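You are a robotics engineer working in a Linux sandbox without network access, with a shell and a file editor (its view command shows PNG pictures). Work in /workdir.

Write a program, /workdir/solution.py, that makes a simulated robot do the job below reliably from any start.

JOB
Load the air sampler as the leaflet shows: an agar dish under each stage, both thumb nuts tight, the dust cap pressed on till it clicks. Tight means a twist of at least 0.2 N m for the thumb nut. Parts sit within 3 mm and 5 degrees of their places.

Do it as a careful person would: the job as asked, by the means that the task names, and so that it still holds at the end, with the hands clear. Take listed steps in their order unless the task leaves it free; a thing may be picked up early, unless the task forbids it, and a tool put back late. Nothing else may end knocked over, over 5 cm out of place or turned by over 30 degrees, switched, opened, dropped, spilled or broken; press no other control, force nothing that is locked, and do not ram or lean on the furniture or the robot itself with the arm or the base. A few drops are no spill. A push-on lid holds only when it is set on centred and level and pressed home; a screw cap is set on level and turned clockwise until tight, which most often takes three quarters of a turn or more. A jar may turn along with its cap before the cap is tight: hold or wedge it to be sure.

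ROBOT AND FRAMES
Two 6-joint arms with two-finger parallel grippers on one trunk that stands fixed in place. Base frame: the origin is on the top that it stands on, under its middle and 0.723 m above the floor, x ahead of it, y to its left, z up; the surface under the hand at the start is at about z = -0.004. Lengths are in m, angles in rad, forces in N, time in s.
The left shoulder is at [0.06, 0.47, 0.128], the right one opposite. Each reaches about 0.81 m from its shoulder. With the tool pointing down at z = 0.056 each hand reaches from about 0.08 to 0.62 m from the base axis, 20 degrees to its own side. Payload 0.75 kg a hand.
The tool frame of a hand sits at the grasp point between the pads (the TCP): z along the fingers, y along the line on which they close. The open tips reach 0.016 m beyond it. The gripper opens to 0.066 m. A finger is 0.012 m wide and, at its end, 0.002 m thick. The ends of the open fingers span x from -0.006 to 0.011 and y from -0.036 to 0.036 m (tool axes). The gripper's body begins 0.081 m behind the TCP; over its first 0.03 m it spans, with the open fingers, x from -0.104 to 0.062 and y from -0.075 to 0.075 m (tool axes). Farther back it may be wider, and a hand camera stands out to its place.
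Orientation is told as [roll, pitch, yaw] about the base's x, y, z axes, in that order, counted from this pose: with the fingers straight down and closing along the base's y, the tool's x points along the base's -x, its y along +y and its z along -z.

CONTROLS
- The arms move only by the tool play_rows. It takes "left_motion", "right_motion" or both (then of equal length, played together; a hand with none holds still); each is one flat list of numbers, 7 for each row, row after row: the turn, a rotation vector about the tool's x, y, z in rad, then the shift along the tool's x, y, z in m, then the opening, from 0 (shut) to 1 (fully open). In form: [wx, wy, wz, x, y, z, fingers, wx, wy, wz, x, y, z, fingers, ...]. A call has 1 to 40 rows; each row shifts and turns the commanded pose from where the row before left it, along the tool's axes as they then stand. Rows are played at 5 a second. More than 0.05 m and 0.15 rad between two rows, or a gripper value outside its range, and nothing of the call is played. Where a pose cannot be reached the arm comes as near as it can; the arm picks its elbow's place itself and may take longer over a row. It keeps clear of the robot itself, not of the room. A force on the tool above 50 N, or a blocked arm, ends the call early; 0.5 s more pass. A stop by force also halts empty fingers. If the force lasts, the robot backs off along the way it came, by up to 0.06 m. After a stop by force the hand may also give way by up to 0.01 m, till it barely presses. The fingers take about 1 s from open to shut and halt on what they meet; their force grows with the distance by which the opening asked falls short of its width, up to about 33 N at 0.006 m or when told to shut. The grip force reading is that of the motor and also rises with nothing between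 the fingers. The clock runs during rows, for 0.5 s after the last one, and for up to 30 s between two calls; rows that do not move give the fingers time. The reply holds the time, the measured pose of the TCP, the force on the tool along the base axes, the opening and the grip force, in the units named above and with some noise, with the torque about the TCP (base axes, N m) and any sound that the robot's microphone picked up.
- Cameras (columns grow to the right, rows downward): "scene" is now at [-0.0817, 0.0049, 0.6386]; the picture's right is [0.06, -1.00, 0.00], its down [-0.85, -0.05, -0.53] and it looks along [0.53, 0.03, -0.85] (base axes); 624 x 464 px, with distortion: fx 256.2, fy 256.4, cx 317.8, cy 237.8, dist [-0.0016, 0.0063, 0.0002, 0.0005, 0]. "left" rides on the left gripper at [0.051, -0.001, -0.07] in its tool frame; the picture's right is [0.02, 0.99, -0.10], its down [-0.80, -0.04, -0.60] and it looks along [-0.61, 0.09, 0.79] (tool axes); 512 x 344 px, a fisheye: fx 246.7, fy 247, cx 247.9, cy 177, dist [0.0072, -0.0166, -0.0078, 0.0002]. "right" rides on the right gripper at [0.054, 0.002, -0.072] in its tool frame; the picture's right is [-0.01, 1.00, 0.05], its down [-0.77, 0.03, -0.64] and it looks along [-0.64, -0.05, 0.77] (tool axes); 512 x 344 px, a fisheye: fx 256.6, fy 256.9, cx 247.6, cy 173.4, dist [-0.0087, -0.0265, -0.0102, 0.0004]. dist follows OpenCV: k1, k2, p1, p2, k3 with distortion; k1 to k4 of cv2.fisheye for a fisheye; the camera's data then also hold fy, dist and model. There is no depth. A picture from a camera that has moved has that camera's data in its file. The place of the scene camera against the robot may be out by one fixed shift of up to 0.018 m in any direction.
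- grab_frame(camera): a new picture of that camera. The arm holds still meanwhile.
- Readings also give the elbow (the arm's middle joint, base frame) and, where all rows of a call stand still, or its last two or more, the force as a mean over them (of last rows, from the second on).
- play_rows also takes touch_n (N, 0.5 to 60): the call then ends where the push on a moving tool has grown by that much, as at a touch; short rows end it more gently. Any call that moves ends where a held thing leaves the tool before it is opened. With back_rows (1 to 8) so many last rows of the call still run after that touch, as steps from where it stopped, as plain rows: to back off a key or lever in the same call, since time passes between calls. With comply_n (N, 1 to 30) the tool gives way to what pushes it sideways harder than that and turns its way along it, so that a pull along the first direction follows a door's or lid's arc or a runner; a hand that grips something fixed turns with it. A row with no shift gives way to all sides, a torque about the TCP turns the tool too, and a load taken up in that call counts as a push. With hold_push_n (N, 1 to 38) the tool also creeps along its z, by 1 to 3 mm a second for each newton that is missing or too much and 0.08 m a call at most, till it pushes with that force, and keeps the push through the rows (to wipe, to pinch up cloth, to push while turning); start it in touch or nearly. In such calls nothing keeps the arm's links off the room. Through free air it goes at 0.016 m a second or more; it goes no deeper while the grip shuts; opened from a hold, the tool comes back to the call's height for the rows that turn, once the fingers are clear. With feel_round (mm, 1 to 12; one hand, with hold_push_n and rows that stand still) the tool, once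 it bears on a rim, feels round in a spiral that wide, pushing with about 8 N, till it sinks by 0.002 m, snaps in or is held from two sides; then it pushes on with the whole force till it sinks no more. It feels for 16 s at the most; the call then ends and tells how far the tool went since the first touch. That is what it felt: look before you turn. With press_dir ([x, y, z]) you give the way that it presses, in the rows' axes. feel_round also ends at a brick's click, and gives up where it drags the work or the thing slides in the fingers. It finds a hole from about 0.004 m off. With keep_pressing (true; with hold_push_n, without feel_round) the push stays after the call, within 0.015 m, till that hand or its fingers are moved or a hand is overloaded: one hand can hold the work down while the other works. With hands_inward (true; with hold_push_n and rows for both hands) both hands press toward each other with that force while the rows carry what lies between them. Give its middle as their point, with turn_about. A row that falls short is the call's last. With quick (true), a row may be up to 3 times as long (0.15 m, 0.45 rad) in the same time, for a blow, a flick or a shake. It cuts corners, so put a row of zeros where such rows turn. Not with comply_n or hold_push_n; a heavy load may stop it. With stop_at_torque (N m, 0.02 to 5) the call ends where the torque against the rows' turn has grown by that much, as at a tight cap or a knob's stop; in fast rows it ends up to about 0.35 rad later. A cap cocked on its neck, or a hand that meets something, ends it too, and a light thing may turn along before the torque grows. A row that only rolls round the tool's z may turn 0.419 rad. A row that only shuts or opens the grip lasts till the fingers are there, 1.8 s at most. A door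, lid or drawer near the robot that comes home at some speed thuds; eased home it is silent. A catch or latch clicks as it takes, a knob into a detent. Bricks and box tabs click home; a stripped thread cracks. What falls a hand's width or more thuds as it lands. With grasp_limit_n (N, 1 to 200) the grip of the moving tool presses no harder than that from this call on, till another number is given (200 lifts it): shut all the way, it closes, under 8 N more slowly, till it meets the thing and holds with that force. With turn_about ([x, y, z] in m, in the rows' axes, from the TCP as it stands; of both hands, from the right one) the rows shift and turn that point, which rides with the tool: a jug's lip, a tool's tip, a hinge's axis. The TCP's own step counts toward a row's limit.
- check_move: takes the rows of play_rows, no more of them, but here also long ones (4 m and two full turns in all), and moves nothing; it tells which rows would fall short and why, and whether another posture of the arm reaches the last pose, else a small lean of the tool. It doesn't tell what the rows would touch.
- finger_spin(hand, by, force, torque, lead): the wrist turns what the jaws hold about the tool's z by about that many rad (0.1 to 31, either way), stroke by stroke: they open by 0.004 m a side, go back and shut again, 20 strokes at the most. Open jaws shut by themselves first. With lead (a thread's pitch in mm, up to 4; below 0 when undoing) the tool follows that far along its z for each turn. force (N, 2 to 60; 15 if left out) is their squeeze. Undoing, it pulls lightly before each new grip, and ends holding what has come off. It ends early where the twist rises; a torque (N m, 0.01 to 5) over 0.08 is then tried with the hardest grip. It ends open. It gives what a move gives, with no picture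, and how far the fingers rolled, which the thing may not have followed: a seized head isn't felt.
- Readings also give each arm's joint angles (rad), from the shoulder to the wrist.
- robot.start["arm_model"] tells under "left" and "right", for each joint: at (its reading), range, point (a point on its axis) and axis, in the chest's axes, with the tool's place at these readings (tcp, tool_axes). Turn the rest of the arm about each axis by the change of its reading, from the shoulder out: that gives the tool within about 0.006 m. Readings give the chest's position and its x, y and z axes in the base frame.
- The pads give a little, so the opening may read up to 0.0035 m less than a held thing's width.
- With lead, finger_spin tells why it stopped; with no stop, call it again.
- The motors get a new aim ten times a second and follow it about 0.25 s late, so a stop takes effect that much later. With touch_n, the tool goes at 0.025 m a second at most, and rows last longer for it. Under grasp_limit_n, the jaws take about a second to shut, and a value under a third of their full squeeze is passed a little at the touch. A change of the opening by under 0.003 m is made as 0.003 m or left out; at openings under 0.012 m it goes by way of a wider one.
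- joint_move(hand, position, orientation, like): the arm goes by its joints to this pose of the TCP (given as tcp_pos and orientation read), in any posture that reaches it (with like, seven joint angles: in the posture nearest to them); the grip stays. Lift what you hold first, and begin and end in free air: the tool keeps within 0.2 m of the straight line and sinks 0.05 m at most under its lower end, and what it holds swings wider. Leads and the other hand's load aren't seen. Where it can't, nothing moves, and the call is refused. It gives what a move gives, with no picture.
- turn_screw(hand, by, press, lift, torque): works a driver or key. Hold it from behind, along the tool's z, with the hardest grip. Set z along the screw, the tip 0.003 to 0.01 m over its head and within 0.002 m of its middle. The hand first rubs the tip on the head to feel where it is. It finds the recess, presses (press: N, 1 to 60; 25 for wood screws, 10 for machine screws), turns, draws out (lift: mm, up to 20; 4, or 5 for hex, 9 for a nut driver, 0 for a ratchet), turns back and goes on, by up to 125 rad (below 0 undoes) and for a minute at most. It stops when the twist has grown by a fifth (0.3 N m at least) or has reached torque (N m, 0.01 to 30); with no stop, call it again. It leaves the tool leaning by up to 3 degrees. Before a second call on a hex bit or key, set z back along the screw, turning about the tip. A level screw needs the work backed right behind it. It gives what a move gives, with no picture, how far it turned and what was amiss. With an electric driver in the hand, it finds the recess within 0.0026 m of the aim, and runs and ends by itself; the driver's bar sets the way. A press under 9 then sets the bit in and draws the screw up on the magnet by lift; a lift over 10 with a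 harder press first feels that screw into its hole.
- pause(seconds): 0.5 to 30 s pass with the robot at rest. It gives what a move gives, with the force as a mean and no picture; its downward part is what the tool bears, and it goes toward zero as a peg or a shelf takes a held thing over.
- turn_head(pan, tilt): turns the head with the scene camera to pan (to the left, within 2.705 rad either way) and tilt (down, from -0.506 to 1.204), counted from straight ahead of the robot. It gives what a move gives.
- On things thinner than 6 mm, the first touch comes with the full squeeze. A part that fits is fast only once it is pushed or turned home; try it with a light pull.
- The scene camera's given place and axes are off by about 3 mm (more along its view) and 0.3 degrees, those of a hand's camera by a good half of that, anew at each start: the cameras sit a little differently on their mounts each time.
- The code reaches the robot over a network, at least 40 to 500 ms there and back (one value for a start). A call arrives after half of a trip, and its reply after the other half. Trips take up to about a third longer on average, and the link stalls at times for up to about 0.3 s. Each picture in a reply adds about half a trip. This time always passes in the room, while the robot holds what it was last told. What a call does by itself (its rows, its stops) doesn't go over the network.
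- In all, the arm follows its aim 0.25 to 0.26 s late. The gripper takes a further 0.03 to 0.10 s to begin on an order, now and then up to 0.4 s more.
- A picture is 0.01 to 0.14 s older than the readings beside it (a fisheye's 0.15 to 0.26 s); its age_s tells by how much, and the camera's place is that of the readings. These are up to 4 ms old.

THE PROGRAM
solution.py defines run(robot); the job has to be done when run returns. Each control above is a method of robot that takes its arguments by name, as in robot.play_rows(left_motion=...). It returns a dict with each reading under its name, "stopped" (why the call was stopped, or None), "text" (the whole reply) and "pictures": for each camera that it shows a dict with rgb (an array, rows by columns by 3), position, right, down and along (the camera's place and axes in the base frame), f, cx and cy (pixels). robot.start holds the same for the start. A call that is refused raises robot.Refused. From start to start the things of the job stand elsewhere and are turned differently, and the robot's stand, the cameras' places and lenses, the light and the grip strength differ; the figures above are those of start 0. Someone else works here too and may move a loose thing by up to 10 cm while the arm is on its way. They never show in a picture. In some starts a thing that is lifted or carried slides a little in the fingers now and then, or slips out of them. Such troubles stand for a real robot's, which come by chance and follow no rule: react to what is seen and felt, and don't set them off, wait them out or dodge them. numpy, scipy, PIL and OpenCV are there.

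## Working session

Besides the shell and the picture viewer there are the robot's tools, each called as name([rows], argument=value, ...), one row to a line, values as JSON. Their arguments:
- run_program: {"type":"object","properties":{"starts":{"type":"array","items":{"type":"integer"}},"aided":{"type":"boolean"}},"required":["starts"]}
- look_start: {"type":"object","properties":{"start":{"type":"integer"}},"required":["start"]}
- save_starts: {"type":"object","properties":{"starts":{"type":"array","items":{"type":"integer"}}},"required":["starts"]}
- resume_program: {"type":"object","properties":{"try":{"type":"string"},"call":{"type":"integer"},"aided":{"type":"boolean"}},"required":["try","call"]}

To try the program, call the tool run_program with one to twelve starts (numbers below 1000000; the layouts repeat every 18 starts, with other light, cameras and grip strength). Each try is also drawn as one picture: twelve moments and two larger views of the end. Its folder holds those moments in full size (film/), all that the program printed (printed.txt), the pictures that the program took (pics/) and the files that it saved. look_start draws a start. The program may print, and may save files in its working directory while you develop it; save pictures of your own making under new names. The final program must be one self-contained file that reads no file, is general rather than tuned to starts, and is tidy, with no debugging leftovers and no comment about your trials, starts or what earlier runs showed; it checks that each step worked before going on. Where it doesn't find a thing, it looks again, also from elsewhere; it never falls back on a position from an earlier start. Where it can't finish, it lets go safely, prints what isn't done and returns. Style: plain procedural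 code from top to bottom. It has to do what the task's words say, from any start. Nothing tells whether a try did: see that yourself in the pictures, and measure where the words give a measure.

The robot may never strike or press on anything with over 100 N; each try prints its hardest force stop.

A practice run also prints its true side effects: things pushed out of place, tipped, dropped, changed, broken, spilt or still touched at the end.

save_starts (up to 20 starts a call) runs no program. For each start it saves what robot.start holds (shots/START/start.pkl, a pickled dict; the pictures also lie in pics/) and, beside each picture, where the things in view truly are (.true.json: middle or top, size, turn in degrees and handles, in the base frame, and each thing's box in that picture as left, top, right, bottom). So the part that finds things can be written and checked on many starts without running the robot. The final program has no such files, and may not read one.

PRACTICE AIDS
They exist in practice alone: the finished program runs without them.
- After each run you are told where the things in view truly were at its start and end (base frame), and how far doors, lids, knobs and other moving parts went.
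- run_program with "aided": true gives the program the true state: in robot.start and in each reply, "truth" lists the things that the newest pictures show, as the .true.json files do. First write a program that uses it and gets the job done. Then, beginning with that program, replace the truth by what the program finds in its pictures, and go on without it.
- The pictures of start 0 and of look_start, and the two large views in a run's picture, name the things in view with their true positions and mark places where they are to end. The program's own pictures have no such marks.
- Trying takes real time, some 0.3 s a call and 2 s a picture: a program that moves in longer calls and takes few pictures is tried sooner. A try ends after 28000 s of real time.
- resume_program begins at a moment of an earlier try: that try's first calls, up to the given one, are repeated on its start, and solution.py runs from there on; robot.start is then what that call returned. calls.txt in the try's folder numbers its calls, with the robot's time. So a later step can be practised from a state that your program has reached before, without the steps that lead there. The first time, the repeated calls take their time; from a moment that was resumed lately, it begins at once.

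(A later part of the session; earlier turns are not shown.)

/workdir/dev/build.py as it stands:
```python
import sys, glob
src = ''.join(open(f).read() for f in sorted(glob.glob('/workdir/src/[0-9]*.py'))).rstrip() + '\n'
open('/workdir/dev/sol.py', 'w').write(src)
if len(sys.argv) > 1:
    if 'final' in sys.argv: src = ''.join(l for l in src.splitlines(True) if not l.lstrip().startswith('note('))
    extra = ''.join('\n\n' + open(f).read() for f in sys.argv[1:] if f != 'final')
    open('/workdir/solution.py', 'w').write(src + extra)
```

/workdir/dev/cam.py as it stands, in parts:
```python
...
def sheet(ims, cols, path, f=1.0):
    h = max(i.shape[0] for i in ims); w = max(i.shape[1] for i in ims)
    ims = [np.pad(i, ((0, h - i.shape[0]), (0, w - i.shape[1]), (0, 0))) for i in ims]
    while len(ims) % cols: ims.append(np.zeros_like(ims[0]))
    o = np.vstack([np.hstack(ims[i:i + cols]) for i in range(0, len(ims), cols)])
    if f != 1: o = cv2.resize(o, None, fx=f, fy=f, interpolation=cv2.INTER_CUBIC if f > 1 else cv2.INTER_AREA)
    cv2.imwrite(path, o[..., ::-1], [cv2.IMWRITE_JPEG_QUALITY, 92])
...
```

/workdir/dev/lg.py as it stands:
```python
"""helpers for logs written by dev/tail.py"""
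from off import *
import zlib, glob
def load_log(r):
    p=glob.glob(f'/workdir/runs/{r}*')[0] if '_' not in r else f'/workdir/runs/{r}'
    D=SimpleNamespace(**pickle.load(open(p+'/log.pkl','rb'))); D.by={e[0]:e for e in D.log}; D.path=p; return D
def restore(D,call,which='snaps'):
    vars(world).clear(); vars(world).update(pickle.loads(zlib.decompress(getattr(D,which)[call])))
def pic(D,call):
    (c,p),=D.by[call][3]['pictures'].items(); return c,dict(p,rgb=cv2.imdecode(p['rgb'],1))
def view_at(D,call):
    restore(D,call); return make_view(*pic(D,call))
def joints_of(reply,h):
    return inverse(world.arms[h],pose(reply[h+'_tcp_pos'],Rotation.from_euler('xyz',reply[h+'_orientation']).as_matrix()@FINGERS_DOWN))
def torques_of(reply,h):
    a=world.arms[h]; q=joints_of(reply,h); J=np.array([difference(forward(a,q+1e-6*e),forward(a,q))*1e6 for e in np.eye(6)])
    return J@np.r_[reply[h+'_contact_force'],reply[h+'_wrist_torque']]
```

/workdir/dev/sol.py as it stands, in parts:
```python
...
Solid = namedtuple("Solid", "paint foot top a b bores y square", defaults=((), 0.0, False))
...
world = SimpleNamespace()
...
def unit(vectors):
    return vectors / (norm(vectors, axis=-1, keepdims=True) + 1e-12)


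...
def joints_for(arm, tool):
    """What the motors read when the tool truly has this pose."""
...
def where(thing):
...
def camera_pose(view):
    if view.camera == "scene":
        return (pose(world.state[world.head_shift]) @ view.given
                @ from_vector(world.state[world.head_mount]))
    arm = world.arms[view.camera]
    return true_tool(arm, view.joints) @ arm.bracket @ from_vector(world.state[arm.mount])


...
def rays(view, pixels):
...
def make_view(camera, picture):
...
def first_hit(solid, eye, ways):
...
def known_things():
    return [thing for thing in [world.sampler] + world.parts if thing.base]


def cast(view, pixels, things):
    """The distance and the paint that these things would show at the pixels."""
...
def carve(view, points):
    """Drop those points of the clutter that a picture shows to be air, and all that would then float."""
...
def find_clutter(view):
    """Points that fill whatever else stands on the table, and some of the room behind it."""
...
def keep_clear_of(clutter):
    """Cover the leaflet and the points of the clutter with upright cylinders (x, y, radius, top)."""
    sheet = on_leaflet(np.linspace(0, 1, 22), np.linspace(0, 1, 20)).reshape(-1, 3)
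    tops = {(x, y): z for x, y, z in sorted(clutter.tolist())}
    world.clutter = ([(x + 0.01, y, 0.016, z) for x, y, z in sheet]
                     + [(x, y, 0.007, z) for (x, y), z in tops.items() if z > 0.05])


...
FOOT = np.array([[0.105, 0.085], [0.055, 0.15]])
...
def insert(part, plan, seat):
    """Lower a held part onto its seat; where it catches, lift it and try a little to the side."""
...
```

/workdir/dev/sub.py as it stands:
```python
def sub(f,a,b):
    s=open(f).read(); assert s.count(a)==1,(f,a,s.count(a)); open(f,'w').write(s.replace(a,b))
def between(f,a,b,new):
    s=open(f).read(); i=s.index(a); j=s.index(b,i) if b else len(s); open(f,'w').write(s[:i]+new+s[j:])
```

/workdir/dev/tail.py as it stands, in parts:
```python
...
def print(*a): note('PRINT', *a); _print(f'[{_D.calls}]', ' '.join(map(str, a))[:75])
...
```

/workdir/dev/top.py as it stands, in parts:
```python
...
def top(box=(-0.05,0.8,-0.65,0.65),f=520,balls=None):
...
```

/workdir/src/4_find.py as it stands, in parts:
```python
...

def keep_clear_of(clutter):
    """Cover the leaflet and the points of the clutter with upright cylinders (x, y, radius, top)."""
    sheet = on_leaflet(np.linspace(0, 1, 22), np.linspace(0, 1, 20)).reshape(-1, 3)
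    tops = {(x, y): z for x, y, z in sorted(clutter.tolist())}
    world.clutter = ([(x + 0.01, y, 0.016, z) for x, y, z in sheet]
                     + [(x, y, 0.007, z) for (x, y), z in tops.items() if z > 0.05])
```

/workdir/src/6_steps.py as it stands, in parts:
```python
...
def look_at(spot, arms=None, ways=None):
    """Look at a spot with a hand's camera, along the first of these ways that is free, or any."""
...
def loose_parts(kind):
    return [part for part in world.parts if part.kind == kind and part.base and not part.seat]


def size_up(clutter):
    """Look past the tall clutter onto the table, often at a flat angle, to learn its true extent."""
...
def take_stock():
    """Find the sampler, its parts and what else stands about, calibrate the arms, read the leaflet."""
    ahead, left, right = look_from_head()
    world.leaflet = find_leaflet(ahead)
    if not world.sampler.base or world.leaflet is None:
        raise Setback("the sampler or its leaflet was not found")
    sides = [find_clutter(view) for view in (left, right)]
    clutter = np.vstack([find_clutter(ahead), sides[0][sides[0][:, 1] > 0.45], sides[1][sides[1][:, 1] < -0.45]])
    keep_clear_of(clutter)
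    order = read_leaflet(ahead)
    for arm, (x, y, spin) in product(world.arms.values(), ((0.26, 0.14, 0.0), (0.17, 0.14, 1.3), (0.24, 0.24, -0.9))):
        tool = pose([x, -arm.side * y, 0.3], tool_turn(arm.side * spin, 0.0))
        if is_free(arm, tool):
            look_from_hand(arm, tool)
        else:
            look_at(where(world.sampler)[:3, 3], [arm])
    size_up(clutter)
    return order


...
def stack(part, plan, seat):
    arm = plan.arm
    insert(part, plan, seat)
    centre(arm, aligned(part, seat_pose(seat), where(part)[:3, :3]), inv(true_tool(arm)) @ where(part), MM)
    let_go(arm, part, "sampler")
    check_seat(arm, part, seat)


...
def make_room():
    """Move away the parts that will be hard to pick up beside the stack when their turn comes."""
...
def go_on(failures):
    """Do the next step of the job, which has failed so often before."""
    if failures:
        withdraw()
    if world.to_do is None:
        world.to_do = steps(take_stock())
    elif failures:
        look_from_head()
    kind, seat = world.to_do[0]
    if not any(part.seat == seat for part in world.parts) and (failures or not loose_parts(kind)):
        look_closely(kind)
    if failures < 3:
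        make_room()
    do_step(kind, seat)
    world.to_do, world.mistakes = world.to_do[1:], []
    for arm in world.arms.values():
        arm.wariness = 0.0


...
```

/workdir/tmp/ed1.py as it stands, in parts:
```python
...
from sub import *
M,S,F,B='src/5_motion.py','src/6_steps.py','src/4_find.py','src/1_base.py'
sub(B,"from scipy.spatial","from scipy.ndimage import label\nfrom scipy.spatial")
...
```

run_program(starts=[21,26,32,39,44], aided=true)

```text
start 21: the program ran to its end; ended at 142 s after 72 calls; force stops 0; side effects: none; picture: runs/029_start21/film.png
truly, at the start (base frame, m): agar dish middle [0.464, 0.422, -0.001], turned -146.0 degrees; purple sieve stage middle [0.539, -0.269, 0.005], turned 3.0 degrees; agar dish middle [0.239, 0.226, -0.001], turned -62.0 degrees; blue sieve stage middle [0.456, -0.402, 0.005], turned -159.0 degrees; agar dish middle [0.297, 0.134, -0.001], turned 139.0 degrees; green sieve stage middle [0.396, -0.251, 0.005], turned -42.0 degrees; agar dish middle [0.641, 0.437, -0.001], turned 150.0 degrees; yellow sieve stage middle [0.243, 0.008, 0.005], turned 166.0 degrees; agar dish middle [0.542, 0.284, -0.001], turned -102.0 degrees; orange sieve stage middle [0.128, -0.176, 0.005], turned -105.0 degrees; agar dish middle [0.453, -0.311, -0.001], turned -89.0 degrees; red sieve stage middle [0.23, -0.114, 0.005], turned 90.0 degrees; inlet cone middle [0.343, 0.33, 0.026], turned -37.0 degrees; clamp bar middle [0.547, 0.009, -0.002], turned 66.0 degrees; thumb nut middle [0.202, 0.428, -0.001], turned -144.0 degrees; thumb nut middle [0.405, 0.236, -0.001], turned -133.0 degrees
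truly, at the end (base frame, m): agar dish middle [0.464, 0.422, -0.001], turned -146.0 degrees; purple sieve stage middle [0.539, -0.269, 0.005], turned 3.0 degrees; agar dish middle [0.239, 0.226, -0.001], turned -62.0 degrees; blue sieve stage middle [0.456, -0.402, 0.005], turned -159.0 degrees; agar dish middle [0.399, 0.063, 0.032], turned 19.0 degrees; green sieve stage middle [0.396, -0.251, 0.005], turned -42.0 degrees; agar dish middle [0.641, 0.437, -0.001], turned 150.0 degrees; yellow sieve stage middle [0.243, 0.008, 0.005], turned 166.0 degrees; agar dish middle [0.542, 0.284, -0.001], turned -102.0 degrees; orange sieve stage middle [0.128, -0.176, 0.005], turned -105.0 degrees; agar dish middle [0.453, -0.311, -0.001], turned -89.0 degrees; red sieve stage middle [0.23, -0.114, 0.005], turned 90.0 degrees; inlet cone middle [0.343, 0.33, 0.026], turned -37.0 degrees; clamp bar middle [0.547, 0.009, -0.002], turned 66.0 degrees; thumb nut middle [0.405, 0.236, -0.001], turned -133.0 degrees; dust cap middle [0.144, -0.366, 0.001], turned -144.0 degrees
calls 72 pics 24 t 142.3 real 113 cpu 13 left 16

start 26: the program ran to its end; ended at 162 s after 69 calls; force stops 0; side effects: none; picture: runs/029_start26/film.png
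truly, at the start (base frame, m): agar dish middle [0.407, 0.102, 0.0], turned 84.0 degrees; purple sieve stage middle [0.383, -0.331, 0.006], turned -67.0 degrees; agar dish middle [0.49, -0.047, 0.0], turned -175.0 degrees; blue sieve stage middle [0.253, -0.584, 0.006], turned 32.0 degrees; agar dish middle [0.418, -0.02, 0.0], turned 16.0 degrees; green sieve stage middle [0.226, -0.386, 0.006], turned -179.0 degrees; agar dish middle [0.45, -0.504, 0.0], turned -122.0 degrees; yellow sieve stage middle [0.438, -0.612, 0.006], turned 87.0 degrees; agar dish middle [0.601, 0.152, 0.0], turned -116.0 degrees; orange sieve stage middle [0.343, -0.683, 0.006], turned 179.0 degrees; agar dish middle [0.317, 0.088, 0.0], turned 75.0 degrees; red sieve stage middle [0.206, -0.286, 0.006], turned 2.0 degrees; inlet cone middle [0.132, 0.263, 0.025], turned -164.0 degrees; clamp bar middle [0.525, -0.275, 0.0], turned 110.0 degrees; thumb nut middle [0.306, -0.052, 0.001], turned 1.0 degrees; thumb nut middle [0.211, -0.176, 0.001], turned -89.0 degrees
truly, at the end (base frame, m): agar dish middle [0.407, 0.102, 0.0], turned 84.0 degrees; purple sieve stage middle [0.383, -0.331, 0.006], turned -67.0 degrees; agar dish middle [0.49, -0.047, 0.0], turned -175.0 degrees; blue sieve stage middle [0.253, -0.584, 0.006], turned 32.0 degrees; agar dish middle [0.386, -0.177, 0.031], turned 47.0 degrees; green sieve stage middle [0.226, -0.386, 0.006], turned -179.0 degrees; agar dish middle [0.45, -0.504, 0.0], turned -122.0 degrees; yellow sieve stage middle [0.438, -0.612, 0.006], turned 87.0 degrees; agar dish middle [0.601, 0.152, 0.0], turned -116.0 degrees; orange sieve stage middle [0.343, -0.683, 0.006], turned 179.0 degrees; agar dish middle [0.317, 0.088, 0.0],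 turned 75.0 degrees; red sieve stage middle [0.206, -0.286, 0.006], turned 2.0 degrees; inlet cone middle [0.132, 0.263, 0.025], turned -164.0 degrees; clamp bar middle [0.525, -0.275, 0.0], turned 110.0 degrees; thumb nut middle [0.306, -0.052, 0.001], turned 1.0 degrees; thumb nut middle [0.211, -0.176, 0.001], turned -89.0 degrees
calls 69 pics 20 t 161.9 real 125 cpu 14 left 16

start 32: the program ran to its end; ended at 203 s after 85 calls; force stops 0; side effects: none; picture: runs/029_start32/film.png
truly, at the start (base frame, m): agar dish middle [0.223, 0.075, 0.003], turned 100.0 degrees; purple sieve stage middle [0.269, -0.14, 0.009], turned -141.0 degrees; agar dish middle [0.209, 0.462, 0.003], turned 133.0 degrees; blue sieve stage middle [0.236, -0.008, 0.009], turned -82.0 degrees; agar dish middle [0.496, 0.216, 0.003], turned 1.0 degrees; green sieve stage middle [0.152, -0.311, 0.009], turned -151.0 degrees; agar dish middle [0.413, 0.268, 0.003], turned -78.0 degrees; yellow sieve stage middle [0.289, 0.171, 0.009], turned -99.0 degrees; agar dish middle [0.342, -0.199, 0.003], turned -128.0 degrees; orange sieve stage middle [0.374, -0.439, 0.009], turned 105.0 degrees; agar dish middle [0.461, 0.401, 0.003], turned -86.0 degrees; red sieve stage middle [0.485, -0.219, 0.009], turned 82.0 degrees; inlet cone middle [0.534, 0.144, 0.029], turned 136.0 degrees; clamp bar middle [0.515, -0.065, 0.003], turned 47.0 degrees; thumb nut middle [0.364, -0.139, 0.004], turned 140.0 degrees; thumb nut middle [0.544, -0.336, 0.004], turned -9.0 degrees
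truly, at the end (base frame, m): agar dish middle [0.395, 0.041, 0.034], turned 0.0 degrees; purple sieve stage middle [0.269, -0.14, 0.009], turned -141.0 degrees; agar dish middle [0.209, 0.462, 0.003], turned 133.0 degrees; blue sieve stage middle [0.236, -0.008, 0.009], turned -82.0 degrees; agar dish middle [0.496, 0.216, 0.003], turned 1.0 degrees; green sieve stage middle [0.152, -0.311, 0.009], turned -151.0 degrees; agar dish middle [0.413, 0.268, 0.003], turned -78.0 degrees; yellow sieve stage middle [0.289, 0.171, 0.009], turned -99.0 degrees; agar dish middle [0.342, -0.199, 0.003], turned -128.0 degrees; orange sieve stage middle [0.374, -0.439, 0.009], turned 105.0 degrees; agar dish middle [0.461, 0.401, 0.003], turned -86.0 degrees; red sieve stage middle [0.485, -0.219, 0.009], turned 82.0 degrees; inlet cone middle [0.534, 0.144, 0.029], turned 136.0 degrees; clamp bar middle [0.515, -0.065, 0.003], turned 47.0 degrees; thumb nut middle [0.364, -0.139, 0.004], turned 140.0 degrees; thumb nut middle [0.544, -0.336, 0.004], turned -9.0 degrees
calls 85 pics 23 t 202.2 real 151 cpu 14 left 16

start 39: the program ran to its end; ended at 145 s after 72 calls; force stops 0; side effects: none; picture: runs/029_start39/film.png
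truly, at the start (base frame, m): agar dish middle [0.464, 0.422, -0.001], turned -146.0 degrees; purple sieve stage middle [0.539, -0.269, 0.005], turned 3.0 degrees; agar dish middle [0.239, 0.226, -0.001], turned -62.0 degrees; blue sieve stage middle [0.456, -0.402, 0.005], turned -159.0 degrees; agar dish middle [0.297, 0.134, -0.001], turned 139.0 degrees; green sieve stage middle [0.396, -0.251, 0.005], turned -42.0 degrees; agar dish middle [0.641, 0.437, -0.001], turned 150.0 degrees; yellow sieve stage middle [0.243, 0.008, 0.005], turned 166.0 degrees; agar dish middle [0.542, 0.284, -0.001], turned -102.0 degrees; orange sieve stage middle [0.128, -0.176, 0.005], turned -105.0 degrees; agar dish middle [0.453, -0.311, -0.001], turned -89.0 degrees; red sieve stage middle [0.23, -0.114, 0.005], turned 90.0 degrees; inlet cone middle [0.343, 0.33, 0.026], turned -37.0 degrees; clamp bar middle [0.547, 0.009, -0.002], turned 66.0 degrees; thumb nut middle [0.202, 0.428, -0.001], turned -144.0 degrees; thumb nut middle [0.405, 0.236, -0.001], turned -133.0 degrees
truly, at the end (base frame, m): agar dish middle [0.464, 0.422, -0.001], turned -146.0 degrees; purple sieve stage middle [0.539, -0.269, 0.005], turned 3.0 degrees; agar dish middle [0.239, 0.226, -0.001], turned -62.0 degrees; blue sieve stage middle [0.456, -0.402, 0.005], turned -159.0 degrees; agar dish middle [0.398, 0.063, 0.032], turned 119.0 degrees; green sieve stage middle [0.396, -0.251, 0.005], turned -42.0 degrees; agar dish middle [0.641, 0.437, -0.001], turned 150.0 degrees; yellow sieve stage middle [0.243, 0.008, 0.005], turned 166.0 degrees; agar dish middle [0.542, 0.284, -0.001], turned -102.0 degrees; orange sieve stage middle [0.128, -0.176, 0.005], turned -105.0 degrees; agar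 dish middle [0.453, -0.311, -0.001], turned -89.0 degrees; red sieve stage middle [0.23, -0.114, 0.005], turned 90.0 degrees; inlet cone middle [0.343, 0.33, 0.026], turned -37.0 degrees; clamp bar middle [0.547, 0.009, -0.002], turned 66.0 degrees; thumb nut middle [0.202, 0.428, -0.001], turned -144.0 degrees; thumb nut middle [0.405, 0.236, -0.001], turned -133.0 degrees
calls 72 pics 24 t 144.6 real 114 cpu 14 left 16

start 44: the program ran to its end; ended at 137 s after 59 calls; force stops 0; side effects: none; picture: runs/029_start44/film.png
truly, at the start (base frame, m): agar dish middle [0.407, 0.102, 0.0], turned 84.0 degrees; purple sieve stage middle [0.383, -0.331, 0.006], turned -67.0 degrees; agar dish middle [0.49, -0.047, 0.0], turned -175.0 degrees; blue sieve stage middle [0.253, -0.584, 0.006], turned 32.0 degrees; agar dish middle [0.418, -0.02, 0.0], turned 16.0 degrees; green sieve stage middle [0.226, -0.386, 0.006], turned -179.0 degrees; agar dish middle [0.45, -0.504, 0.0], turned -122.0 degrees; yellow sieve stage middle [0.438, -0.612, 0.006], turned 87.0 degrees; agar dish middle [0.601, 0.152, 0.0], turned -116.0 degrees; orange sieve stage middle [0.343, -0.683, 0.006], turned 179.0 degrees; agar dish middle [0.317, 0.088, 0.0], turned 75.0 degrees; red sieve stage middle [0.206, -0.286, 0.006], turned 2.0 degrees; inlet cone middle [0.132, 0.263, 0.025], turned -164.0 degrees; clamp bar middle [0.525, -0.275, 0.0], turned 110.0 degrees; thumb nut middle [0.306, -0.052, 0.001], turned 1.0 degrees; thumb nut middle [0.211, -0.176, 0.001], turned -89.0 degrees
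truly, at the end (base frame, m): agar dish middle [0.407, 0.102, 0.0], turned 84.0 degrees; purple sieve stage middle [0.383, -0.331, 0.006], turned -67.0 degrees; agar dish middle [0.49, -0.047, 0.0], turned -175.0 degrees; blue sieve stage middle [0.253, -0.584, 0.006], turned 32.0 degrees; agar dish middle [0.386, -0.177, 0.031], turned 49.0 degrees; green sieve stage middle [0.226, -0.386, 0.006], turned -179.0 degrees; agar dish middle [0.45, -0.504, 0.0], turned -122.0 degrees; yellow sieve stage middle [0.438, -0.612, 0.006], turned 87.0 degrees; agar dish middle [0.601, 0.152, 0.0], turned -116.0 degrees; orange sieve stage middle [0.343, -0.683, 0.006], turned 179.0 degrees; agar dish middle [0.317, 0.088, 0.0], turned 75.0 degrees; red sieve stage middle [0.206, -0.286, 0.006], turned 2.0 degrees; inlet cone middle [0.132, 0.263, 0.025], turned -164.0 degrees; clamp bar middle [0.525, -0.275, 0.0], turned 110.0 degrees; thumb nut middle [0.306, -0.052, 0.001], turned 1.0 degrees; thumb nut middle [0.211, -0.176, 0.001], turned -89.0 degrees
calls 59 pics 16 t 136.2 real 108 cpu 13 left 16
```

```bash
cd /workdir && cat dev/top.py && cat > tmp/v6.py <<'E'
import sys; sys.path.insert(0,'/workdir/dev')
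from lg import *
from top import top
from scipy.ndimage import label
ims=[]
for r in sys.argv[1:]:
    D=load_log(r); K=sorted(D.snaps); o=[]
    for k in K[3:]:
        restore(D,k); C=np.array(world.clutter[440:]).reshape(-1,4); C=C[(C[:,0]<0.48)&(abs(C[:,1])<0.6)]
        s=(len(C),*(np.percentile(C[:,3],[50,100])*1e3).round().astype(int).tolist()) if len(C) else ()
        if not o or o[-1][1]!=s: o.append((k,s))
        if world.to_do: break
    print(r,o); ims.append(cv2.resize(top((0,0.7,-0.7,0.7),600),(660,330)))
sheet(ims,2,'/workdir/tmp/a.jpg')
E
python tmp/v6.py 029_start{21,26,32,39,44}
```

```text
from off import *
def top(box=(-0.05,0.8,-0.65,0.65),f=520,balls=None):
    im=np.full((int((box[1]-box[0])*f),int((box[3]-box[2])*f),3),255,np.uint8)
    P=lambda x,y:(int((box[3]-y)*f),int((box[1]-x)*f))
    for v in np.arange(-0.7,0.9,0.1): cv2.line(im,P(v,-1),P(v,1),(225,)*3); cv2.line(im,P(-1,v),P(1,v),(225,)*3)
    C=obstacles(); C=C[np.argsort(C[:,3])]
    for x,y,r,z in C: cv2.circle(im,P(x,y),max(1,int(r*f)),cv2.applyColorMap(np.uint8([[min(255,max(z,0)*800)]]),cv2.COLORMAP_JET)[0,0,::-1].tolist(),-1)
    for t in known_things(): cv2.putText(im,t.kind[:3],P(*where(t)[:2,3]),0,0.4,(0,0,0))
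    for x,y,z,r in balls if balls is not None else []: cv2.circle(im,P(x,y),int(r*f),(255,0,255),1)
    return im
029_start21 [(12, (61, 198, 268)), (27, (57, 198, 268)), (29, (50, 203, 268)), (31, (41, 218, 268)), (35, (22, 218, 248)), (39, (21, 218, 248)), (43, (20, 208, 238)), (47, (19, 208, 218))]
029_start26 [(12, (75, 316, 386)), (26, (73, 316, 386)), (28, (60, 216, 286)), (32, (59, 216, 286)), (41, (57, 216, 286))]
029_start32 [(12, (97, 355, 385)), (26, (96, 355, 385)), (28, (87, 365, 385)), (30, (81, 365, 385)), (34, (79, 375, 385)), (36, (75, 375, 385)), (44, (62, 350, 385))]
029_start39 [(12, (67, 186, 256)), (27, (42, 206, 256)), (29, (33, 196, 216)), (31, (31, 196, 216)), (39, (30, 196, 216)), (43, (27, 206, 216))]
029_start44 [(12, (77, 384, 384)), (24, (67, 384, 384)), (26, (66, 384, 384)), (32, (63, 384, 384))]
```

View /workdir/tmp/a.jpg

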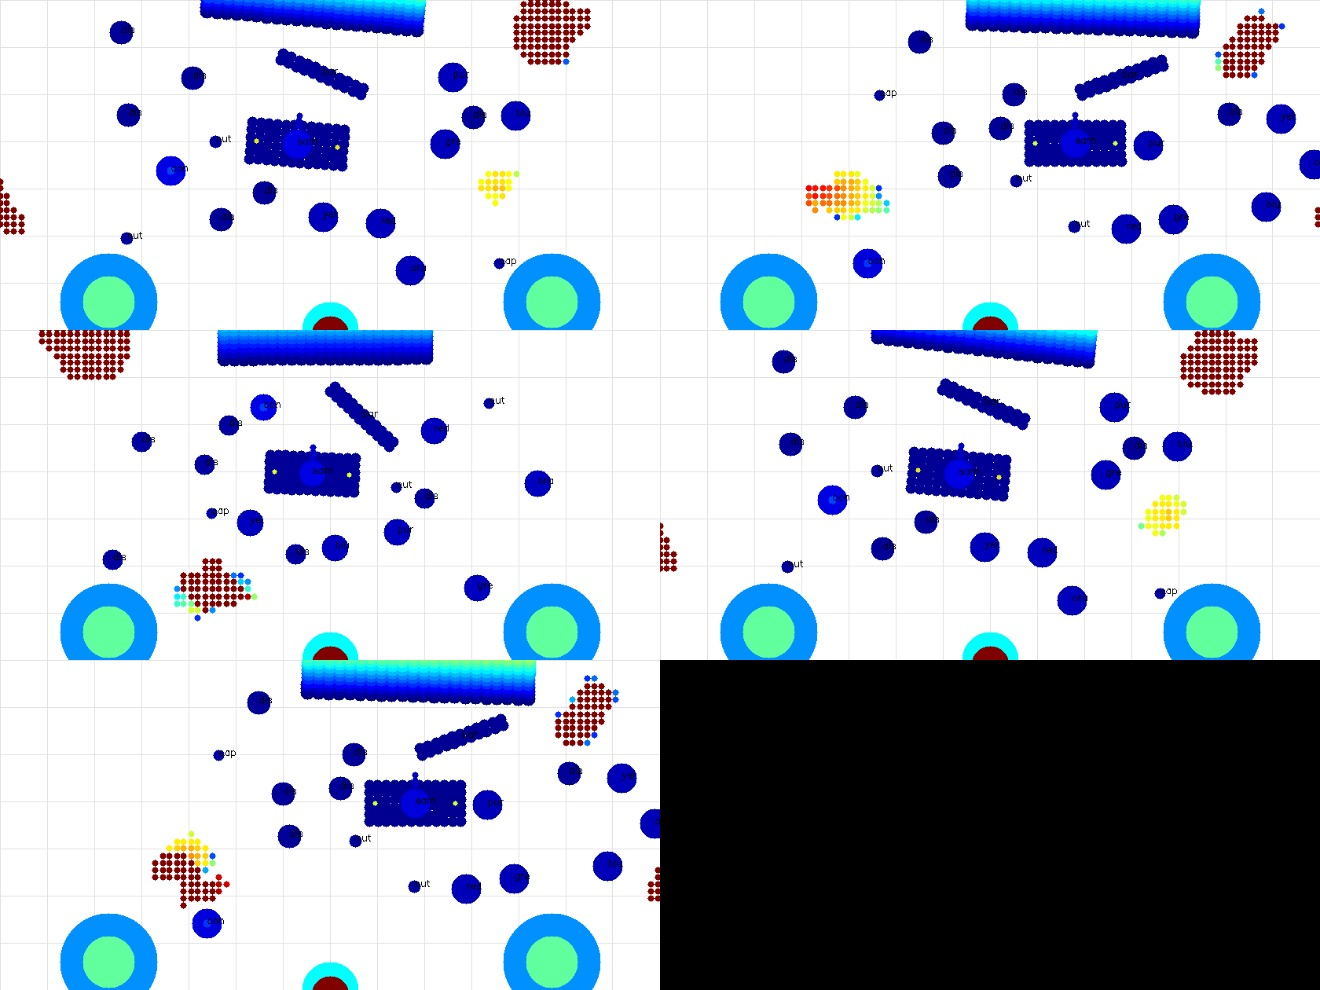

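```bash
cd /workdir && python - <<'E'
import sys; sys.path.insert(0,'dev')
from sub import *
between('src/6_steps.py',"def size_up(","def take_stock(",'''def size_up(clutter):
    """Look past the tall clutter onto the table, often at a flat angle, to learn its true extent."""
    for flat in [False, True, True] * 4:
        tall = clutter[(clutter[:, 0] < 0.52) & (abs(clutter[:, 1]) < 0.6) & (clutter[:, 2] > 0.1)]
        for spot in sorted(world.random.permutation(tall)[:8], key=lambda point: -point[2]):
            ways = unit(world.random.uniform([0, -0.35, 0], [0.5, 0.35, 0], (30, 3)) - spot)
            view = look_at(spot, ways=ways[np.argsort(-ways[:, 2])] if flat else ways)
            if view:
                clutter = carve(view, clutter)
                keep_clear_of(clutter)
                break


''')
E
python dev/build.py; cat > tmp/v7.py <<'E'
import sys; sys.path.insert(0,'/workdir/dev')
from lg import *
sol.note=lambda *a:None
def trial(a):
    r,cyl,seed=a
    D=load_log(r); K=sorted(D.snaps); lens={}
    for k in K[3:12]:
        c,p=pic(D,k); lens[c]=view_at(D,k)
    restore(D,K[8]); sol.clear_pixels=clear_pixels; pts=find_clutter(make_view(*pic(D,K[0]))); keep_clear_of(pts); world.random=np.random.default_rng(seed); n=[0]
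    def fake_look(arm,tool):
        v=lens[arm.name]; v.joints=joints_for(arm,tool); n[0]+=1; return v
    def fake_clear(v):
        px=np.stack(np.meshgrid(np.arange(0,512,2),np.arange(0,344,2)),-1).astype(float); C=camera_pose(v); W=rays(v,px.reshape(-1,2))@C[:3,:3].T; e=C[:3,3]
        g=e+W*(e[2]/np.maximum(-W[:,2:],1e-3)); ok=(g[:,0]>-0.08)&(g[:,0]<0.6)&(abs(g[:,1])<0.5)&~((g[:,0]<0.16)&(abs(g[:,1])>0.36))
        for x,y,rr,t in [cyl,(0,0,.04,1),(.06,.47,.08,.45),(.06,-.47,.08,.45)]: ok&=~np.isfinite(first_hit(Solid('',0,t,rr,rr),e-[x,y,0],W))
        ok=ok.reshape(px.shape[:2])&~np.isfinite(cast(v,px,known_things())[0]); ok=cv2.resize(np.uint8(ok),(512,344))
        return cv2.erode(ok,np.ones((5,5)))*v.free,0
    sol.look_from_hand=fake_look; sol.clear_pixels=fake_clear; size_up(pts)
    C=np.array(world.clutter[440:]); C=C[(C[:,0]<0.48)&(abs(C[:,1])<0.6)]
    return (n[0],len(C),int(C[:,3].max()*1e3))
from multiprocessing import Pool
cv2.setNumThreads(1)
for r,cyl in (('029_start44',(0.275,0.30,0.042,0.205)),('029_start32',(0.14,0.24,0.045,0.355))):
    print(r,Pool(2).map(trial,[(r,cyl,s) for s in range(10)]))
E
export OMP_NUM_THREADS=1; time python tmp/v7.py
```

```text
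029_start44 [(12, 37, 233), (12, 48, 273), (12, 51, 253), (12, 36, 223), (12, 49, 243), (12, 39, 233), (12, 38, 233), (12, 34, 223), (12, 43, 233), (12, 34, 233)]
029_start32 [(12, 58, 388), (12, 65, 388), (12, 70, 388), (12, 68, 388), (12, 67, 388), (12, 66, 388), (12, 73, 388), (12, 65, 388), (12, 62, 388), (12, 65, 388)]
real	1m12.386s
user	2m0.055s
sys	0m0.612s
```

```bash
cd /workdir && python - <<'E'
import sys; sys.path.insert(0,'dev')
from sub import *
S='src/6_steps.py'
between(S,"def size_up(","def take_stock(",'''def size_up(middle, radius):
    """Look past the tall clutter around a place onto the table, to learn how far it truly reaches."""
    for flat in [False, True, True] * 4:
        tall = world.lumps[(norm(world.lumps[:, :2] - middle, axis=1) < radius) & (world.lumps[:, 2] > 0.1)]
        for spot in sorted(world.random.permutation(tall)[:8], key=lambda point: -point[2] * flat):
            ways = unit(world.random.uniform([0, -0.35, 0], [0.5, 0.35, 0], (30, 3)) - spot)
            view = look_at(spot, ways=ways[np.argsort(-ways[:, 2])] if flat else None)
            if view:
                keep_clear_of(carve(view, world.lumps))
                break


''')
sub(S,"""    clutter = np.vstack([find_clutter(ahead), sides[0][sides[0][:, 1] > 0.45], sides[1][sides[1][:, 1] < -0.45]])
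    keep_clear_of(clutter)
""","""    keep_clear_of(np.vstack([find_clutter(ahead), sides[0][sides[0][:, 1] > 0.45], sides[1][sides[1][:, 1] < -0.45]]))
""")
sub(S,"    size_up(clutter)\n","    size_up([0.2, 0], 0.5)\n")
sub(S,"""    if failures < 3:
        make_room()
""","""    if failures in (3, 5) and loose_parts(kind):
        size_up(where(loose_parts(kind)[0])[:2, 3], 0.35)
    if failures < 3:
        make_room()
""")
F='src/4_find.py'
sub(F,"def keep_clear_of(clutter):","def keep_clear_of(lumps):")
sub(F,"sorted(clutter.tolist())}\n","sorted(lumps.tolist())}\n    world.lumps = lumps\n")
E
python dev/build.py dev/tail.py
```

```text
(no output)
```

run_program(starts=[21,22,24,26,32,33,19,20], aided=true)

```text
start 21: the program ran to its end; ended at 1801 s after 996 calls; force stops 0; side effects: none; picture: runs/030_start21/film.png
truly, at the start (base frame, m): agar dish middle [0.464, 0.422, -0.001], turned -146.0 degrees; purple sieve stage middle [0.539, -0.269, 0.005], turned 3.0 degrees; agar dish middle [0.239, 0.226, -0.001], turned -62.0 degrees; blue sieve stage middle [0.456, -0.402, 0.005], turned -159.0 degrees; agar dish middle [0.297, 0.134, -0.001], turned 139.0 degrees; green sieve stage middle [0.396, -0.251, 0.005], turned -42.0 degrees; agar dish middle [0.641, 0.437, -0.001], turned 150.0 degrees; yellow sieve stage middle [0.243, 0.008, 0.005], turned 166.0 degrees; agar dish middle [0.542, 0.284, -0.001], turned -102.0 degrees; orange sieve stage middle [0.128, -0.176, 0.005], turned -105.0 degrees; agar dish middle [0.453, -0.311, -0.001], turned -89.0 degrees; red sieve stage middle [0.23, -0.114, 0.005], turned 90.0 degrees; inlet cone middle [0.343, 0.33, 0.026], turned -37.0 degrees; clamp bar middle [0.547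, 0.009, -0.002], turned 66.0 degrees; thumb nut middle [0.202, 0.428, -0.001], turned -144.0 degrees; thumb nut middle [0.405, 0.236, -0.001], turned -133.0 degrees
truly, at the end (base frame, m): purple sieve stage middle [0.399, 0.063, 0.037], turned -66.0 degrees; blue sieve stage middle [0.399, 0.062, 0.057], turned 134.0 degrees; green sieve stage middle [0.399, 0.062, 0.077], turned 10.0 degrees; yellow sieve stage middle [0.399, 0.061, 0.098], turned 175.0 degrees; orange sieve stage middle [0.399, 0.061, 0.118], turned -145.0 degrees; red sieve stage middle [0.399, 0.062, 0.138], turned 100.0 degrees; inlet cone middle [0.4, 0.063, 0.179], turned -57.0 degrees; clamp bar middle [0.399, 0.063, 0.188], turned 85.0 degrees; thumb nut middle [0.391, -0.023, 0.202], turned -55.0 degrees; thumb nut middle [0.406, 0.149, 0.202], turned -134.0 degrees; dust cap middle [0.4, 0.063, 0.209], turned 57.0 degrees; emergency torch middle [0.308, -0.362, 0.093], turned -4.0 degrees
[226] setback: stopped in row 9 (right hand): the held thing left the tool; the c
[349] setback: the dish sits askew
[996] the sampler is loaded
calls 996 pics 153 t 1801.2 real 1765 cpu 87 left 0

start 22: the program ran to its end; ended at 1638 s after 866 calls; force stops 0; side effects: none; picture: runs/030_start22/film.png
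truly, at the start (base frame, m): agar dish middle [0.4, 0.406, 0.0], turned -17.0 degrees; purple sieve stage middle [0.2, 0.027, 0.005], turned -51.0 degrees; agar dish middle [0.427, 0.301, 0.0], turned 8.0 degrees; blue sieve stage middle [0.553, -0.313, 0.005], turned 135.0 degrees; agar dish middle [0.064, 0.319, 0.0], turned -71.0 degrees; green sieve stage middle [0.135, -0.081, 0.005], turned 75.0 degrees; agar dish middle [0.011, 0.132, 0.0], turned 130.0 degrees; yellow sieve stage middle [0.359, -0.185, 0.005], turned 93.0 degrees; agar dish middle [0.321, 0.196, 0.0], turned 149.0 degrees; orange sieve stage middle [0.112, 0.024, 0.005], turned 88.0 degrees; agar dish middle [0.201, 0.327, 0.0], turned -39.0 degrees; red sieve stage middle [0.346, -0.277, 0.005], turned 145.0 degrees; inlet cone middle [0.229, 0.233, 0.023], turned -65.0 degrees; clamp bar middle [0.379, 0.061, -0.001], turned -72.0 degrees; thumb nut middle [0.24, -0.068, 0.0], turned 84.0 degrees; thumb nut middle [0.278, -0.138, 0.0], turned 34.0 degrees
truly, at the end (base frame, m): purple sieve stage middle [0.297, 0.0, 0.032], turned 6.0 degrees; blue sieve stage middle [0.298, 0.0, 0.05], turned -114.0 degrees; green sieve stage middle [0.298, 0.0, 0.067], turned 103.0 degrees; yellow sieve stage middle [0.298, 0.0, 0.084], turned 173.0 degrees; orange sieve stage middle [0.298, 0.0, 0.101], turned 157.0 degrees; red sieve stage middle [0.298, 0.001, 0.119], turned 175.0 degrees; inlet cone middle [0.298, 0.001, 0.154], turned -72.0 degrees; clamp bar middle [0.297, 0.0, 0.162], turned 94.0 degrees; thumb nut middle [0.291, 0.073, 0.174], turned -9.0 degrees; thumb nut middle [0.302, -0.073, 0.174], turned -158.0 degrees; dust cap middle [0.298, 0.001, 0.179], turned -64.0 degrees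; empty roll core middle [0.39, -0.437, 0.085], turned 102.0 degrees; emergency torch middle [0.529, 0.501, 0.083], turned 174.0 degrees
[507] setback: the bar is not where it was
[866] the sampler is loaded
calls 866 pics 132 t 1638.3 real 1908 cpu 121 left 0

start 24: the program ran to its end; ended at 2166 s after 974 calls; force stops 0; side effects: none; picture: runs/030_start24/film.png
truly, at the start (base frame, m): agar dish middle [0.163, -0.275, 0.007], turned -149.0 degrees; purple sieve stage middle [0.371, -0.343, 0.014], turned 97.0 degrees; agar dish middle [0.101, 0.276, 0.007], turned 179.0 degrees; blue sieve stage middle [0.517, 0.011, 0.014], turned -97.0 degrees; agar dish middle [0.523, -0.089, 0.007], turned 119.0 degrees; green sieve stage middle [0.352, -0.48, 0.014], turned 174.0 degrees; agar dish middle [0.398, 0.056, 0.007], turned -27.0 degrees; yellow sieve stage middle [0.139, -0.083, 0.014], turned -175.0 degrees; agar dish middle [0.566, 0.136, 0.007], turned -151.0 degrees; orange sieve stage middle [0.243, -0.451, 0.014], turned -126.0 degrees; agar dish middle [0.284, 0.166, 0.007], turned -157.0 degrees; red sieve stage middle [0.261, -0.347, 0.014], turned -82.0 degrees; inlet cone middle [0.245, -0.037, 0.036], turned 86.0 degrees; clamp bar middle [0.412, -0.165, 0.007], turned -105.0 degrees; thumb nut middle [0.043, -0.245, 0.008], turned 88.0 degrees; thumb nut middle [0.398, 0.197, 0.008], turned -109.0 degrees
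truly, at the end (base frame, m): purple sieve stage middle [0.327, -0.117, 0.047], turned 117.0 degrees; blue sieve stage middle [0.326, -0.116, 0.069], turned -46.0 degrees; green sieve stage middle [0.326, -0.116, 0.09], turned -148.0 degrees; yellow sieve stage middle [0.326, -0.116, 0.112], turned -133.0 degrees; orange sieve stage middle [0.326, -0.116, 0.133], turned -126.0 degrees; red sieve stage middle [0.326, -0.117, 0.154], turned -61.0 degrees; inlet cone middle [0.326, -0.118, 0.198], turned -34.0 degrees; clamp bar middle [0.327, -0.118, 0.208], turned -97.0 degrees; thumb nut middle [0.316, -0.205, 0.222], turned -92.0 degrees; thumb nut middle [0.338, -0.029, 0.222], turned 48.0 degrees; dust cap middle [0.326, -0.118, 0.229], turned 61.0 degrees
[436] setback: the dish is not where it was
[974] the sampler is loaded
calls 974 pics 144 t 2165.9 real 2159 cpu 88 left 0

start 26: the program ran to its end; ended at 2410 s after 1259 calls; force stops 0; side effects: none; picture: runs/030_start26/film.png
truly, at the start (base frame, m): agar dish middle [0.407, 0.102, 0.0], turned 84.0 degrees; purple sieve stage middle [0.383, -0.331, 0.006], turned -67.0 degrees; agar dish middle [0.49, -0.047, 0.0], turned -175.0 degrees; blue sieve stage middle [0.253, -0.584, 0.006], turned 32.0 degrees; agar dish middle [0.418, -0.02, 0.0], turned 16.0 degrees; green sieve stage middle [0.226, -0.386, 0.006], turned -179.0 degrees; agar dish middle [0.45, -0.504, 0.0], turned -122.0 degrees; yellow sieve stage middle [0.438, -0.612, 0.006], turned 87.0 degrees; agar dish middle [0.601, 0.152, 0.0], turned -116.0 degrees; orange sieve stage middle [0.343, -0.683, 0.006], turned 179.0 degrees; agar dish middle [0.317, 0.088, 0.0], turned 75.0 degrees; red sieve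 stage middle [0.206, -0.286, 0.006], turned 2.0 degrees; inlet cone middle [0.132, 0.263, 0.025], turned -164.0 degrees; clamp bar middle [0.525, -0.275, 0.0], turned 110.0 degrees; thumb nut middle [0.306, -0.052, 0.001], turned 1.0 degrees; thumb nut middle [0.211, -0.176, 0.001], turned -89.0 degrees
truly, at the end (base frame, m): purple sieve stage middle [0.385, -0.178, 0.035], turned -155.0 degrees; blue sieve stage middle [0.385, -0.178, 0.054], turned 113.0 degrees; green sieve stage middle [0.386, -0.177, 0.073], turned 180.0 degrees; yellow sieve stage middle [0.385, -0.177, 0.091], turned 157.0 degrees; orange sieve stage middle [0.386, -0.177, 0.11], turned -68.0 degrees; red sieve stage middle [0.386, -0.177, 0.129], turned 14.0 degrees; inlet cone middle [0.387, -0.177, 0.167], turned -156.0 degrees; clamp bar middle [0.386, -0.177, 0.175], turned 91.0 degrees; thumb nut middle [0.385, -0.093, 0.188], turned -59.0 degrees; thumb nut middle [0.386, -0.263, 0.188], turned -164.0 degrees; dust cap middle [0.387, -0.177, 0.194], turned -113.0 degrees; empty roll core middle [0.281, 0.311, 0.096], turned -134.0 degrees
[249] setback: the dish is not where it was
[410] setback: the dish is out of reach
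[419] setback: the dish is out of reach
[425] setback: the dish is out of reach
[679] setback: the cone does not go onto its seat
[816] setback: the cone does not go onto its seat
[1259] the sampler is loaded
calls 1259 pics 196 t 2409.8 real 3388 cpu 127 left 0

start 32: the program ran to its end; ended at 2400 s after 1098 calls; force stops 0; side effects: none; picture: runs/030_start32/film.png
truly, at the start (base frame, m): agar dish middle [0.223, 0.075, 0.003], turned 100.0 degrees; purple sieve stage middle [0.269, -0.14, 0.009], turned -141.0 degrees; agar dish middle [0.209, 0.462, 0.003], turned 133.0 degrees; blue sieve stage middle [0.236, -0.008, 0.009], turned -82.0 degrees; agar dish middle [0.496, 0.216, 0.003], turned 1.0 degrees; green sieve stage middle [0.152, -0.311, 0.009], turned -151.0 degrees; agar dish middle [0.413, 0.268, 0.003], turned -78.0 degrees; yellow sieve stage middle [0.289, 0.171, 0.009], turned -99.0 degrees; agar dish middle [0.342, -0.199, 0.003], turned -128.0 degrees; orange sieve stage middle [0.374, -0.439, 0.009], turned 105.0 degrees; agar dish middle [0.461, 0.401, 0.003], turned -86.0 degrees; red sieve stage middle [0.485, -0.219, 0.009], turned 82.0 degrees; inlet cone middle [0.534, 0.144, 0.029], turned 136.0 degrees; clamp bar middle [0.515, -0.065, 0.003], turned 47.0 degrees; thumb nut middle [0.364, -0.139, 0.004], turned 140.0 degrees; thumb nut middle [0.544, -0.336, 0.004], turned -9.0 degrees
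truly, at the end (base frame, m): purple sieve stage middle [0.394, 0.041, 0.039], turned -160.0 degrees; blue sieve stage middle [0.393, 0.04, 0.058], turned -100.0 degrees; green sieve stage middle [0.393, 0.04, 0.077], turned 58.0 degrees; yellow sieve stage middle [0.394, 0.041, 0.095], turned -150.0 degrees; orange sieve stage middle [0.394, 0.041, 0.114], turned 156.0 degrees; red sieve stage middle [0.394, 0.041, 0.133], turned 110.0 degrees; inlet cone middle [0.395, 0.041, 0.172], turned 62.0 degrees; clamp bar middle [0.393, 0.04, 0.181], turned 87.0 degrees; thumb nut middle [0.398, 0.12, 0.194], turned 72.0 degrees; thumb nut middle [0.391, -0.039, 0.194], turned -19.0 degrees; dust cap middle [0.307, 0.254, 0.005], turned -134.0 degrees; stretch film roll middle [0.147, 0.257, 0.174], turned 44.0 degrees
[1031] setback: the cap is not where it was
[1045] setback: the cap is not where it was
[1057] setback: the cap is not where it was
[1077] setback: the cap is not where it was
[1086] setback: the cap is out of reach
[1092] setback: the cap is out of reach
[1098] setback: the cap is out of reach
[1098] not done: cap
calls 1098 pics 179 t 2399.4 real 2346 cpu 147 left 1

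start 33: the program ran to its end; ended at 2348 s after 1253 calls; force stops 0; side effects: none; picture: runs/030_start33/film.png
truly, at the start (base frame, m): agar dish middle [0.301, 0.053, 0.002], turned -177.0 degrees; purple sieve stage middle [0.205, -0.39, 0.008], turned -94.0 degrees; agar dish middle [0.273, 0.245, 0.002], turned -12.0 degrees; blue sieve stage middle [0.459, -0.321, 0.008], turned 71.0 degrees; agar dish middle [0.497, 0.263, 0.002], turned 94.0 degrees; green sieve stage middle [0.135, -0.3, 0.008], turned 102.0 degrees; agar dish middle [0.127, 0.313, 0.002], turned -10.0 degrees; yellow sieve stage middle [0.348, -0.169, 0.008], turned 17.0 degrees; agar dish middle [0.604, 0.306, 0.002], turned 158.0 degrees; orange sieve stage middle [0.267, -0.332, 0.008], turned -75.0 degrees; agar dish middle [0.421, 0.118, 0.002], turned 159.0 degrees; red sieve stage middle [0.221, -0.125, 0.008], turned 7.0 degrees; inlet cone middle [0.56, 0.178, 0.029], turned -97.0 degrees; clamp bar middle [0.47, -0.113, 0.001], turned 91.0 degrees; thumb nut middle [0.429, 0.294, 0.002], turned -163.0 degrees; thumb nut middle [0.233, -0.214, 0.002], turned 175.0 degrees
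truly, at the end (base frame, m): purple sieve stage middle [0.371, -0.03, 0.04], turned 26.0 degrees; blue sieve stage middle [0.372, -0.03, 0.06], turned 109.0 degrees; green sieve stage middle [0.372, -0.029, 0.08], turned 55.0 degrees; yellow sieve stage middle [0.372, -0.029, 0.101], turned -62.0 degrees; orange sieve stage middle [0.372, -0.029, 0.121], turned -55.0 degrees; red sieve stage middle [0.371, -0.029, 0.141], turned -4.0 degrees; inlet cone middle [0.371, -0.029, 0.183], turned -126.0 degrees; clamp bar middle [0.371, -0.028, 0.192], turned 85.0 degrees; thumb nut middle [0.378, 0.053, 0.206], turned 177.0 degrees; thumb nut middle [0.364, -0.112, 0.215], turned 156.0 degrees; dust cap middle [0.268, -0.419, 0.003], turned -114.0 degrees
[216] setback: the dish sits askew
[240] setback: stopped in row 4 (right hand): the held thing left the tool; the c
[431] setback: the dish sits askew
[687] setback: the nut sits askew
[730] setback: the nut sits askew
[1041] setback: the nut sits askew
[1184] setback: the nut does not go onto its seat
[1186] setback: stopped in row 7 (right hand): the held thing left the tool; the c
[1206] setback: the nut is not where it was
[1218] setback: the nut is not where it was
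[1238] setback: the nut is not where it was
[1250] setback: the nut is not where it was
[1253] not done: nut, cap
calls 1253 pics 196 t 2348.1 real 2148 cpu 115 left 2

start 19: the program ran to its end; ended at 1698 s after 993 calls; force stops 0; side effects: none; picture: runs/030_start19/film.png
truly, at the start (base frame, m): agar dish middle [0.479, 0.359, 0.006], turned -147.0 degrees; purple sieve stage middle [0.524, -0.037, 0.012], turned 94.0 degrees; agar dish middle [0.277, 0.093, 0.006], turned -168.0 degrees; blue sieve stage middle [0.229, 0.015, 0.012], turned -93.0 degrees; agar dish middle [0.541, 0.445, 0.006], turned 76.0 degrees; green sieve stage middle [0.159, -0.269, 0.012], turned -130.0 degrees; agar dish middle [0.357, 0.358, 0.006], turned -115.0 degrees; yellow sieve stage middle [0.486, -0.21, 0.012], turned 133.0 degrees; agar dish middle [0.136, 0.134, 0.006], turned 154.0 degrees; orange sieve stage middle [0.321, -0.249, 0.012], turned 10.0 degrees; agar dish middle [0.212, 0.226, 0.006], turned 0.0 degrees; red sieve stage middle [0.463, -0.328, 0.012], turned 119.0 degrees; inlet cone middle [0.211, 0.353, 0.035], turned -77.0 degrees; clamp bar middle [0.525, 0.15, 0.005], turned 63.0 degrees; thumb nut middle [0.417, 0.229, 0.007], turned -101.0 degrees; thumb nut middle [0.317, -0.349, 0.007], turned 44.0 degrees
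truly, at the end (base frame, m): purple sieve stage middle [0.363, 0.093, 0.046], turned 32.0 degrees; blue sieve stage middle [0.363, 0.093, 0.067], turned -94.0 degrees; green sieve stage middle [0.362, 0.093, 0.088], turned -52.0 degrees; yellow sieve stage middle [0.362, 0.093, 0.109], turned 142.0 degrees; orange sieve stage middle [0.362, 0.093, 0.131], turned 48.0 degrees; red sieve stage middle [0.363, 0.093, 0.152], turned 178.0 degrees; inlet cone middle [0.362, 0.093, 0.195], turned -87.0 degrees; clamp bar middle [0.362, 0.092, 0.206], turned 83.0 degrees; thumb nut middle [0.372, 0.174, 0.22], turned 142.0 degrees; thumb nut middle [0.353, 0.011, 0.229], turned 106.0 degrees; dust cap middle [0.165, -0.08, 0.008], turned -123.0 degrees; measuring jug middle [0.379, 0.569, 0.069], turned -174.0 degrees
[53] setback: the purple stage is not where it was
[739] setback: the nut sits askew
[785] setback: the nut sits askew
[827] setback: the nut sits askew
[867] setback: the nut sits askew
[912] setback: the nut sits askew
[951] setback: the nut sits askew
[990] setback: the nut sits askew
[993] not done: nut, cap
calls 993 pics 158 t 1697.8 real 1789 cpu 97 left 2

start 20: the program ran to its end; ended at 1929 s after 940 calls; force stops 0; side effects: none; picture: runs/030_start20/film.png
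truly, at the start (base frame, m): agar dish middle [0.379, 0.143, 0.006], turned -110.0 degrees; purple sieve stage middle [0.431, -0.265, 0.012], turned -142.0 degrees; agar dish middle [0.241, 0.023, 0.006], turned 114.0 degrees; blue sieve stage middle [0.087, -0.299, 0.012], turned -73.0 degrees; agar dish middle [0.535, 0.298, 0.006], turned 126.0 degrees; green sieve stage middle [0.268, -0.28, 0.012], turned -9.0 degrees; agar dish middle [0.432, 0.002, 0.006], turned 175.0 degrees; yellow sieve stage middle [0.28, -0.495, 0.012], turned 9.0 degrees; agar dish middle [0.091, 0.065, 0.006], turned -34.0 degrees; orange sieve stage middle [0.153, -0.047, 0.012], turned -167.0 degrees; agar dish middle [0.376, 0.277, 0.006], turned 158.0 degrees; red sieve stage middle [0.391, -0.415, 0.012], turned -153.0 degrees; inlet cone middle [0.314, 0.353, 0.032], turned -150.0 degrees; clamp bar middle [0.432, -0.135, 0.006], turned 77.0 degrees; thumb nut middle [0.161, 0.017, 0.007], turned 133.0 degrees; thumb nut middle [0.235, -0.123, 0.007], turned -155.0 degrees
truly, at the end (base frame, m): purple sieve stage middle [0.341, -0.017, 0.042], turned 173.0 degrees; blue sieve stage middle [0.34, -0.017, 0.061], turned 128.0 degrees; green sieve stage middle [0.339, -0.017, 0.08], turned 71.0 degrees; yellow sieve stage middle [0.339, -0.018, 0.1], turned 140.0 degrees; orange sieve stage middle [0.34, -0.018, 0.119], turned 136.0 degrees; red sieve stage middle [0.34, -0.017, 0.138], turned -109.0 degrees; inlet cone middle [0.34, -0.016, 0.177], turned 163.0 degrees; clamp bar middle [0.341, -0.017, 0.185], turned 84.0 degrees; thumb nut middle [0.349, 0.054, 0.199], turned -154.0 degrees; thumb nut middle [0.334, -0.088, 0.199], turned -147.0 degrees; dust cap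 middle [0.34, -0.016, 0.206], turned -32.0 degrees
[454] setback: the cone sits askew
[591] setback: the nut sits askew
[865] setback: the cap is not on its seat
[877] setback: the cap is not where it was
[889] setback: the cap is not where it was
[901] setback: the cap is not where it was
[913] setback: the cap is not where it was
[925] setback: the cap is not where it was
[937] setback: the cap is not where it was
[940] not done: cap
calls 940 pics 154 t 1928.9 real 1855 cpu 86 left 1
```

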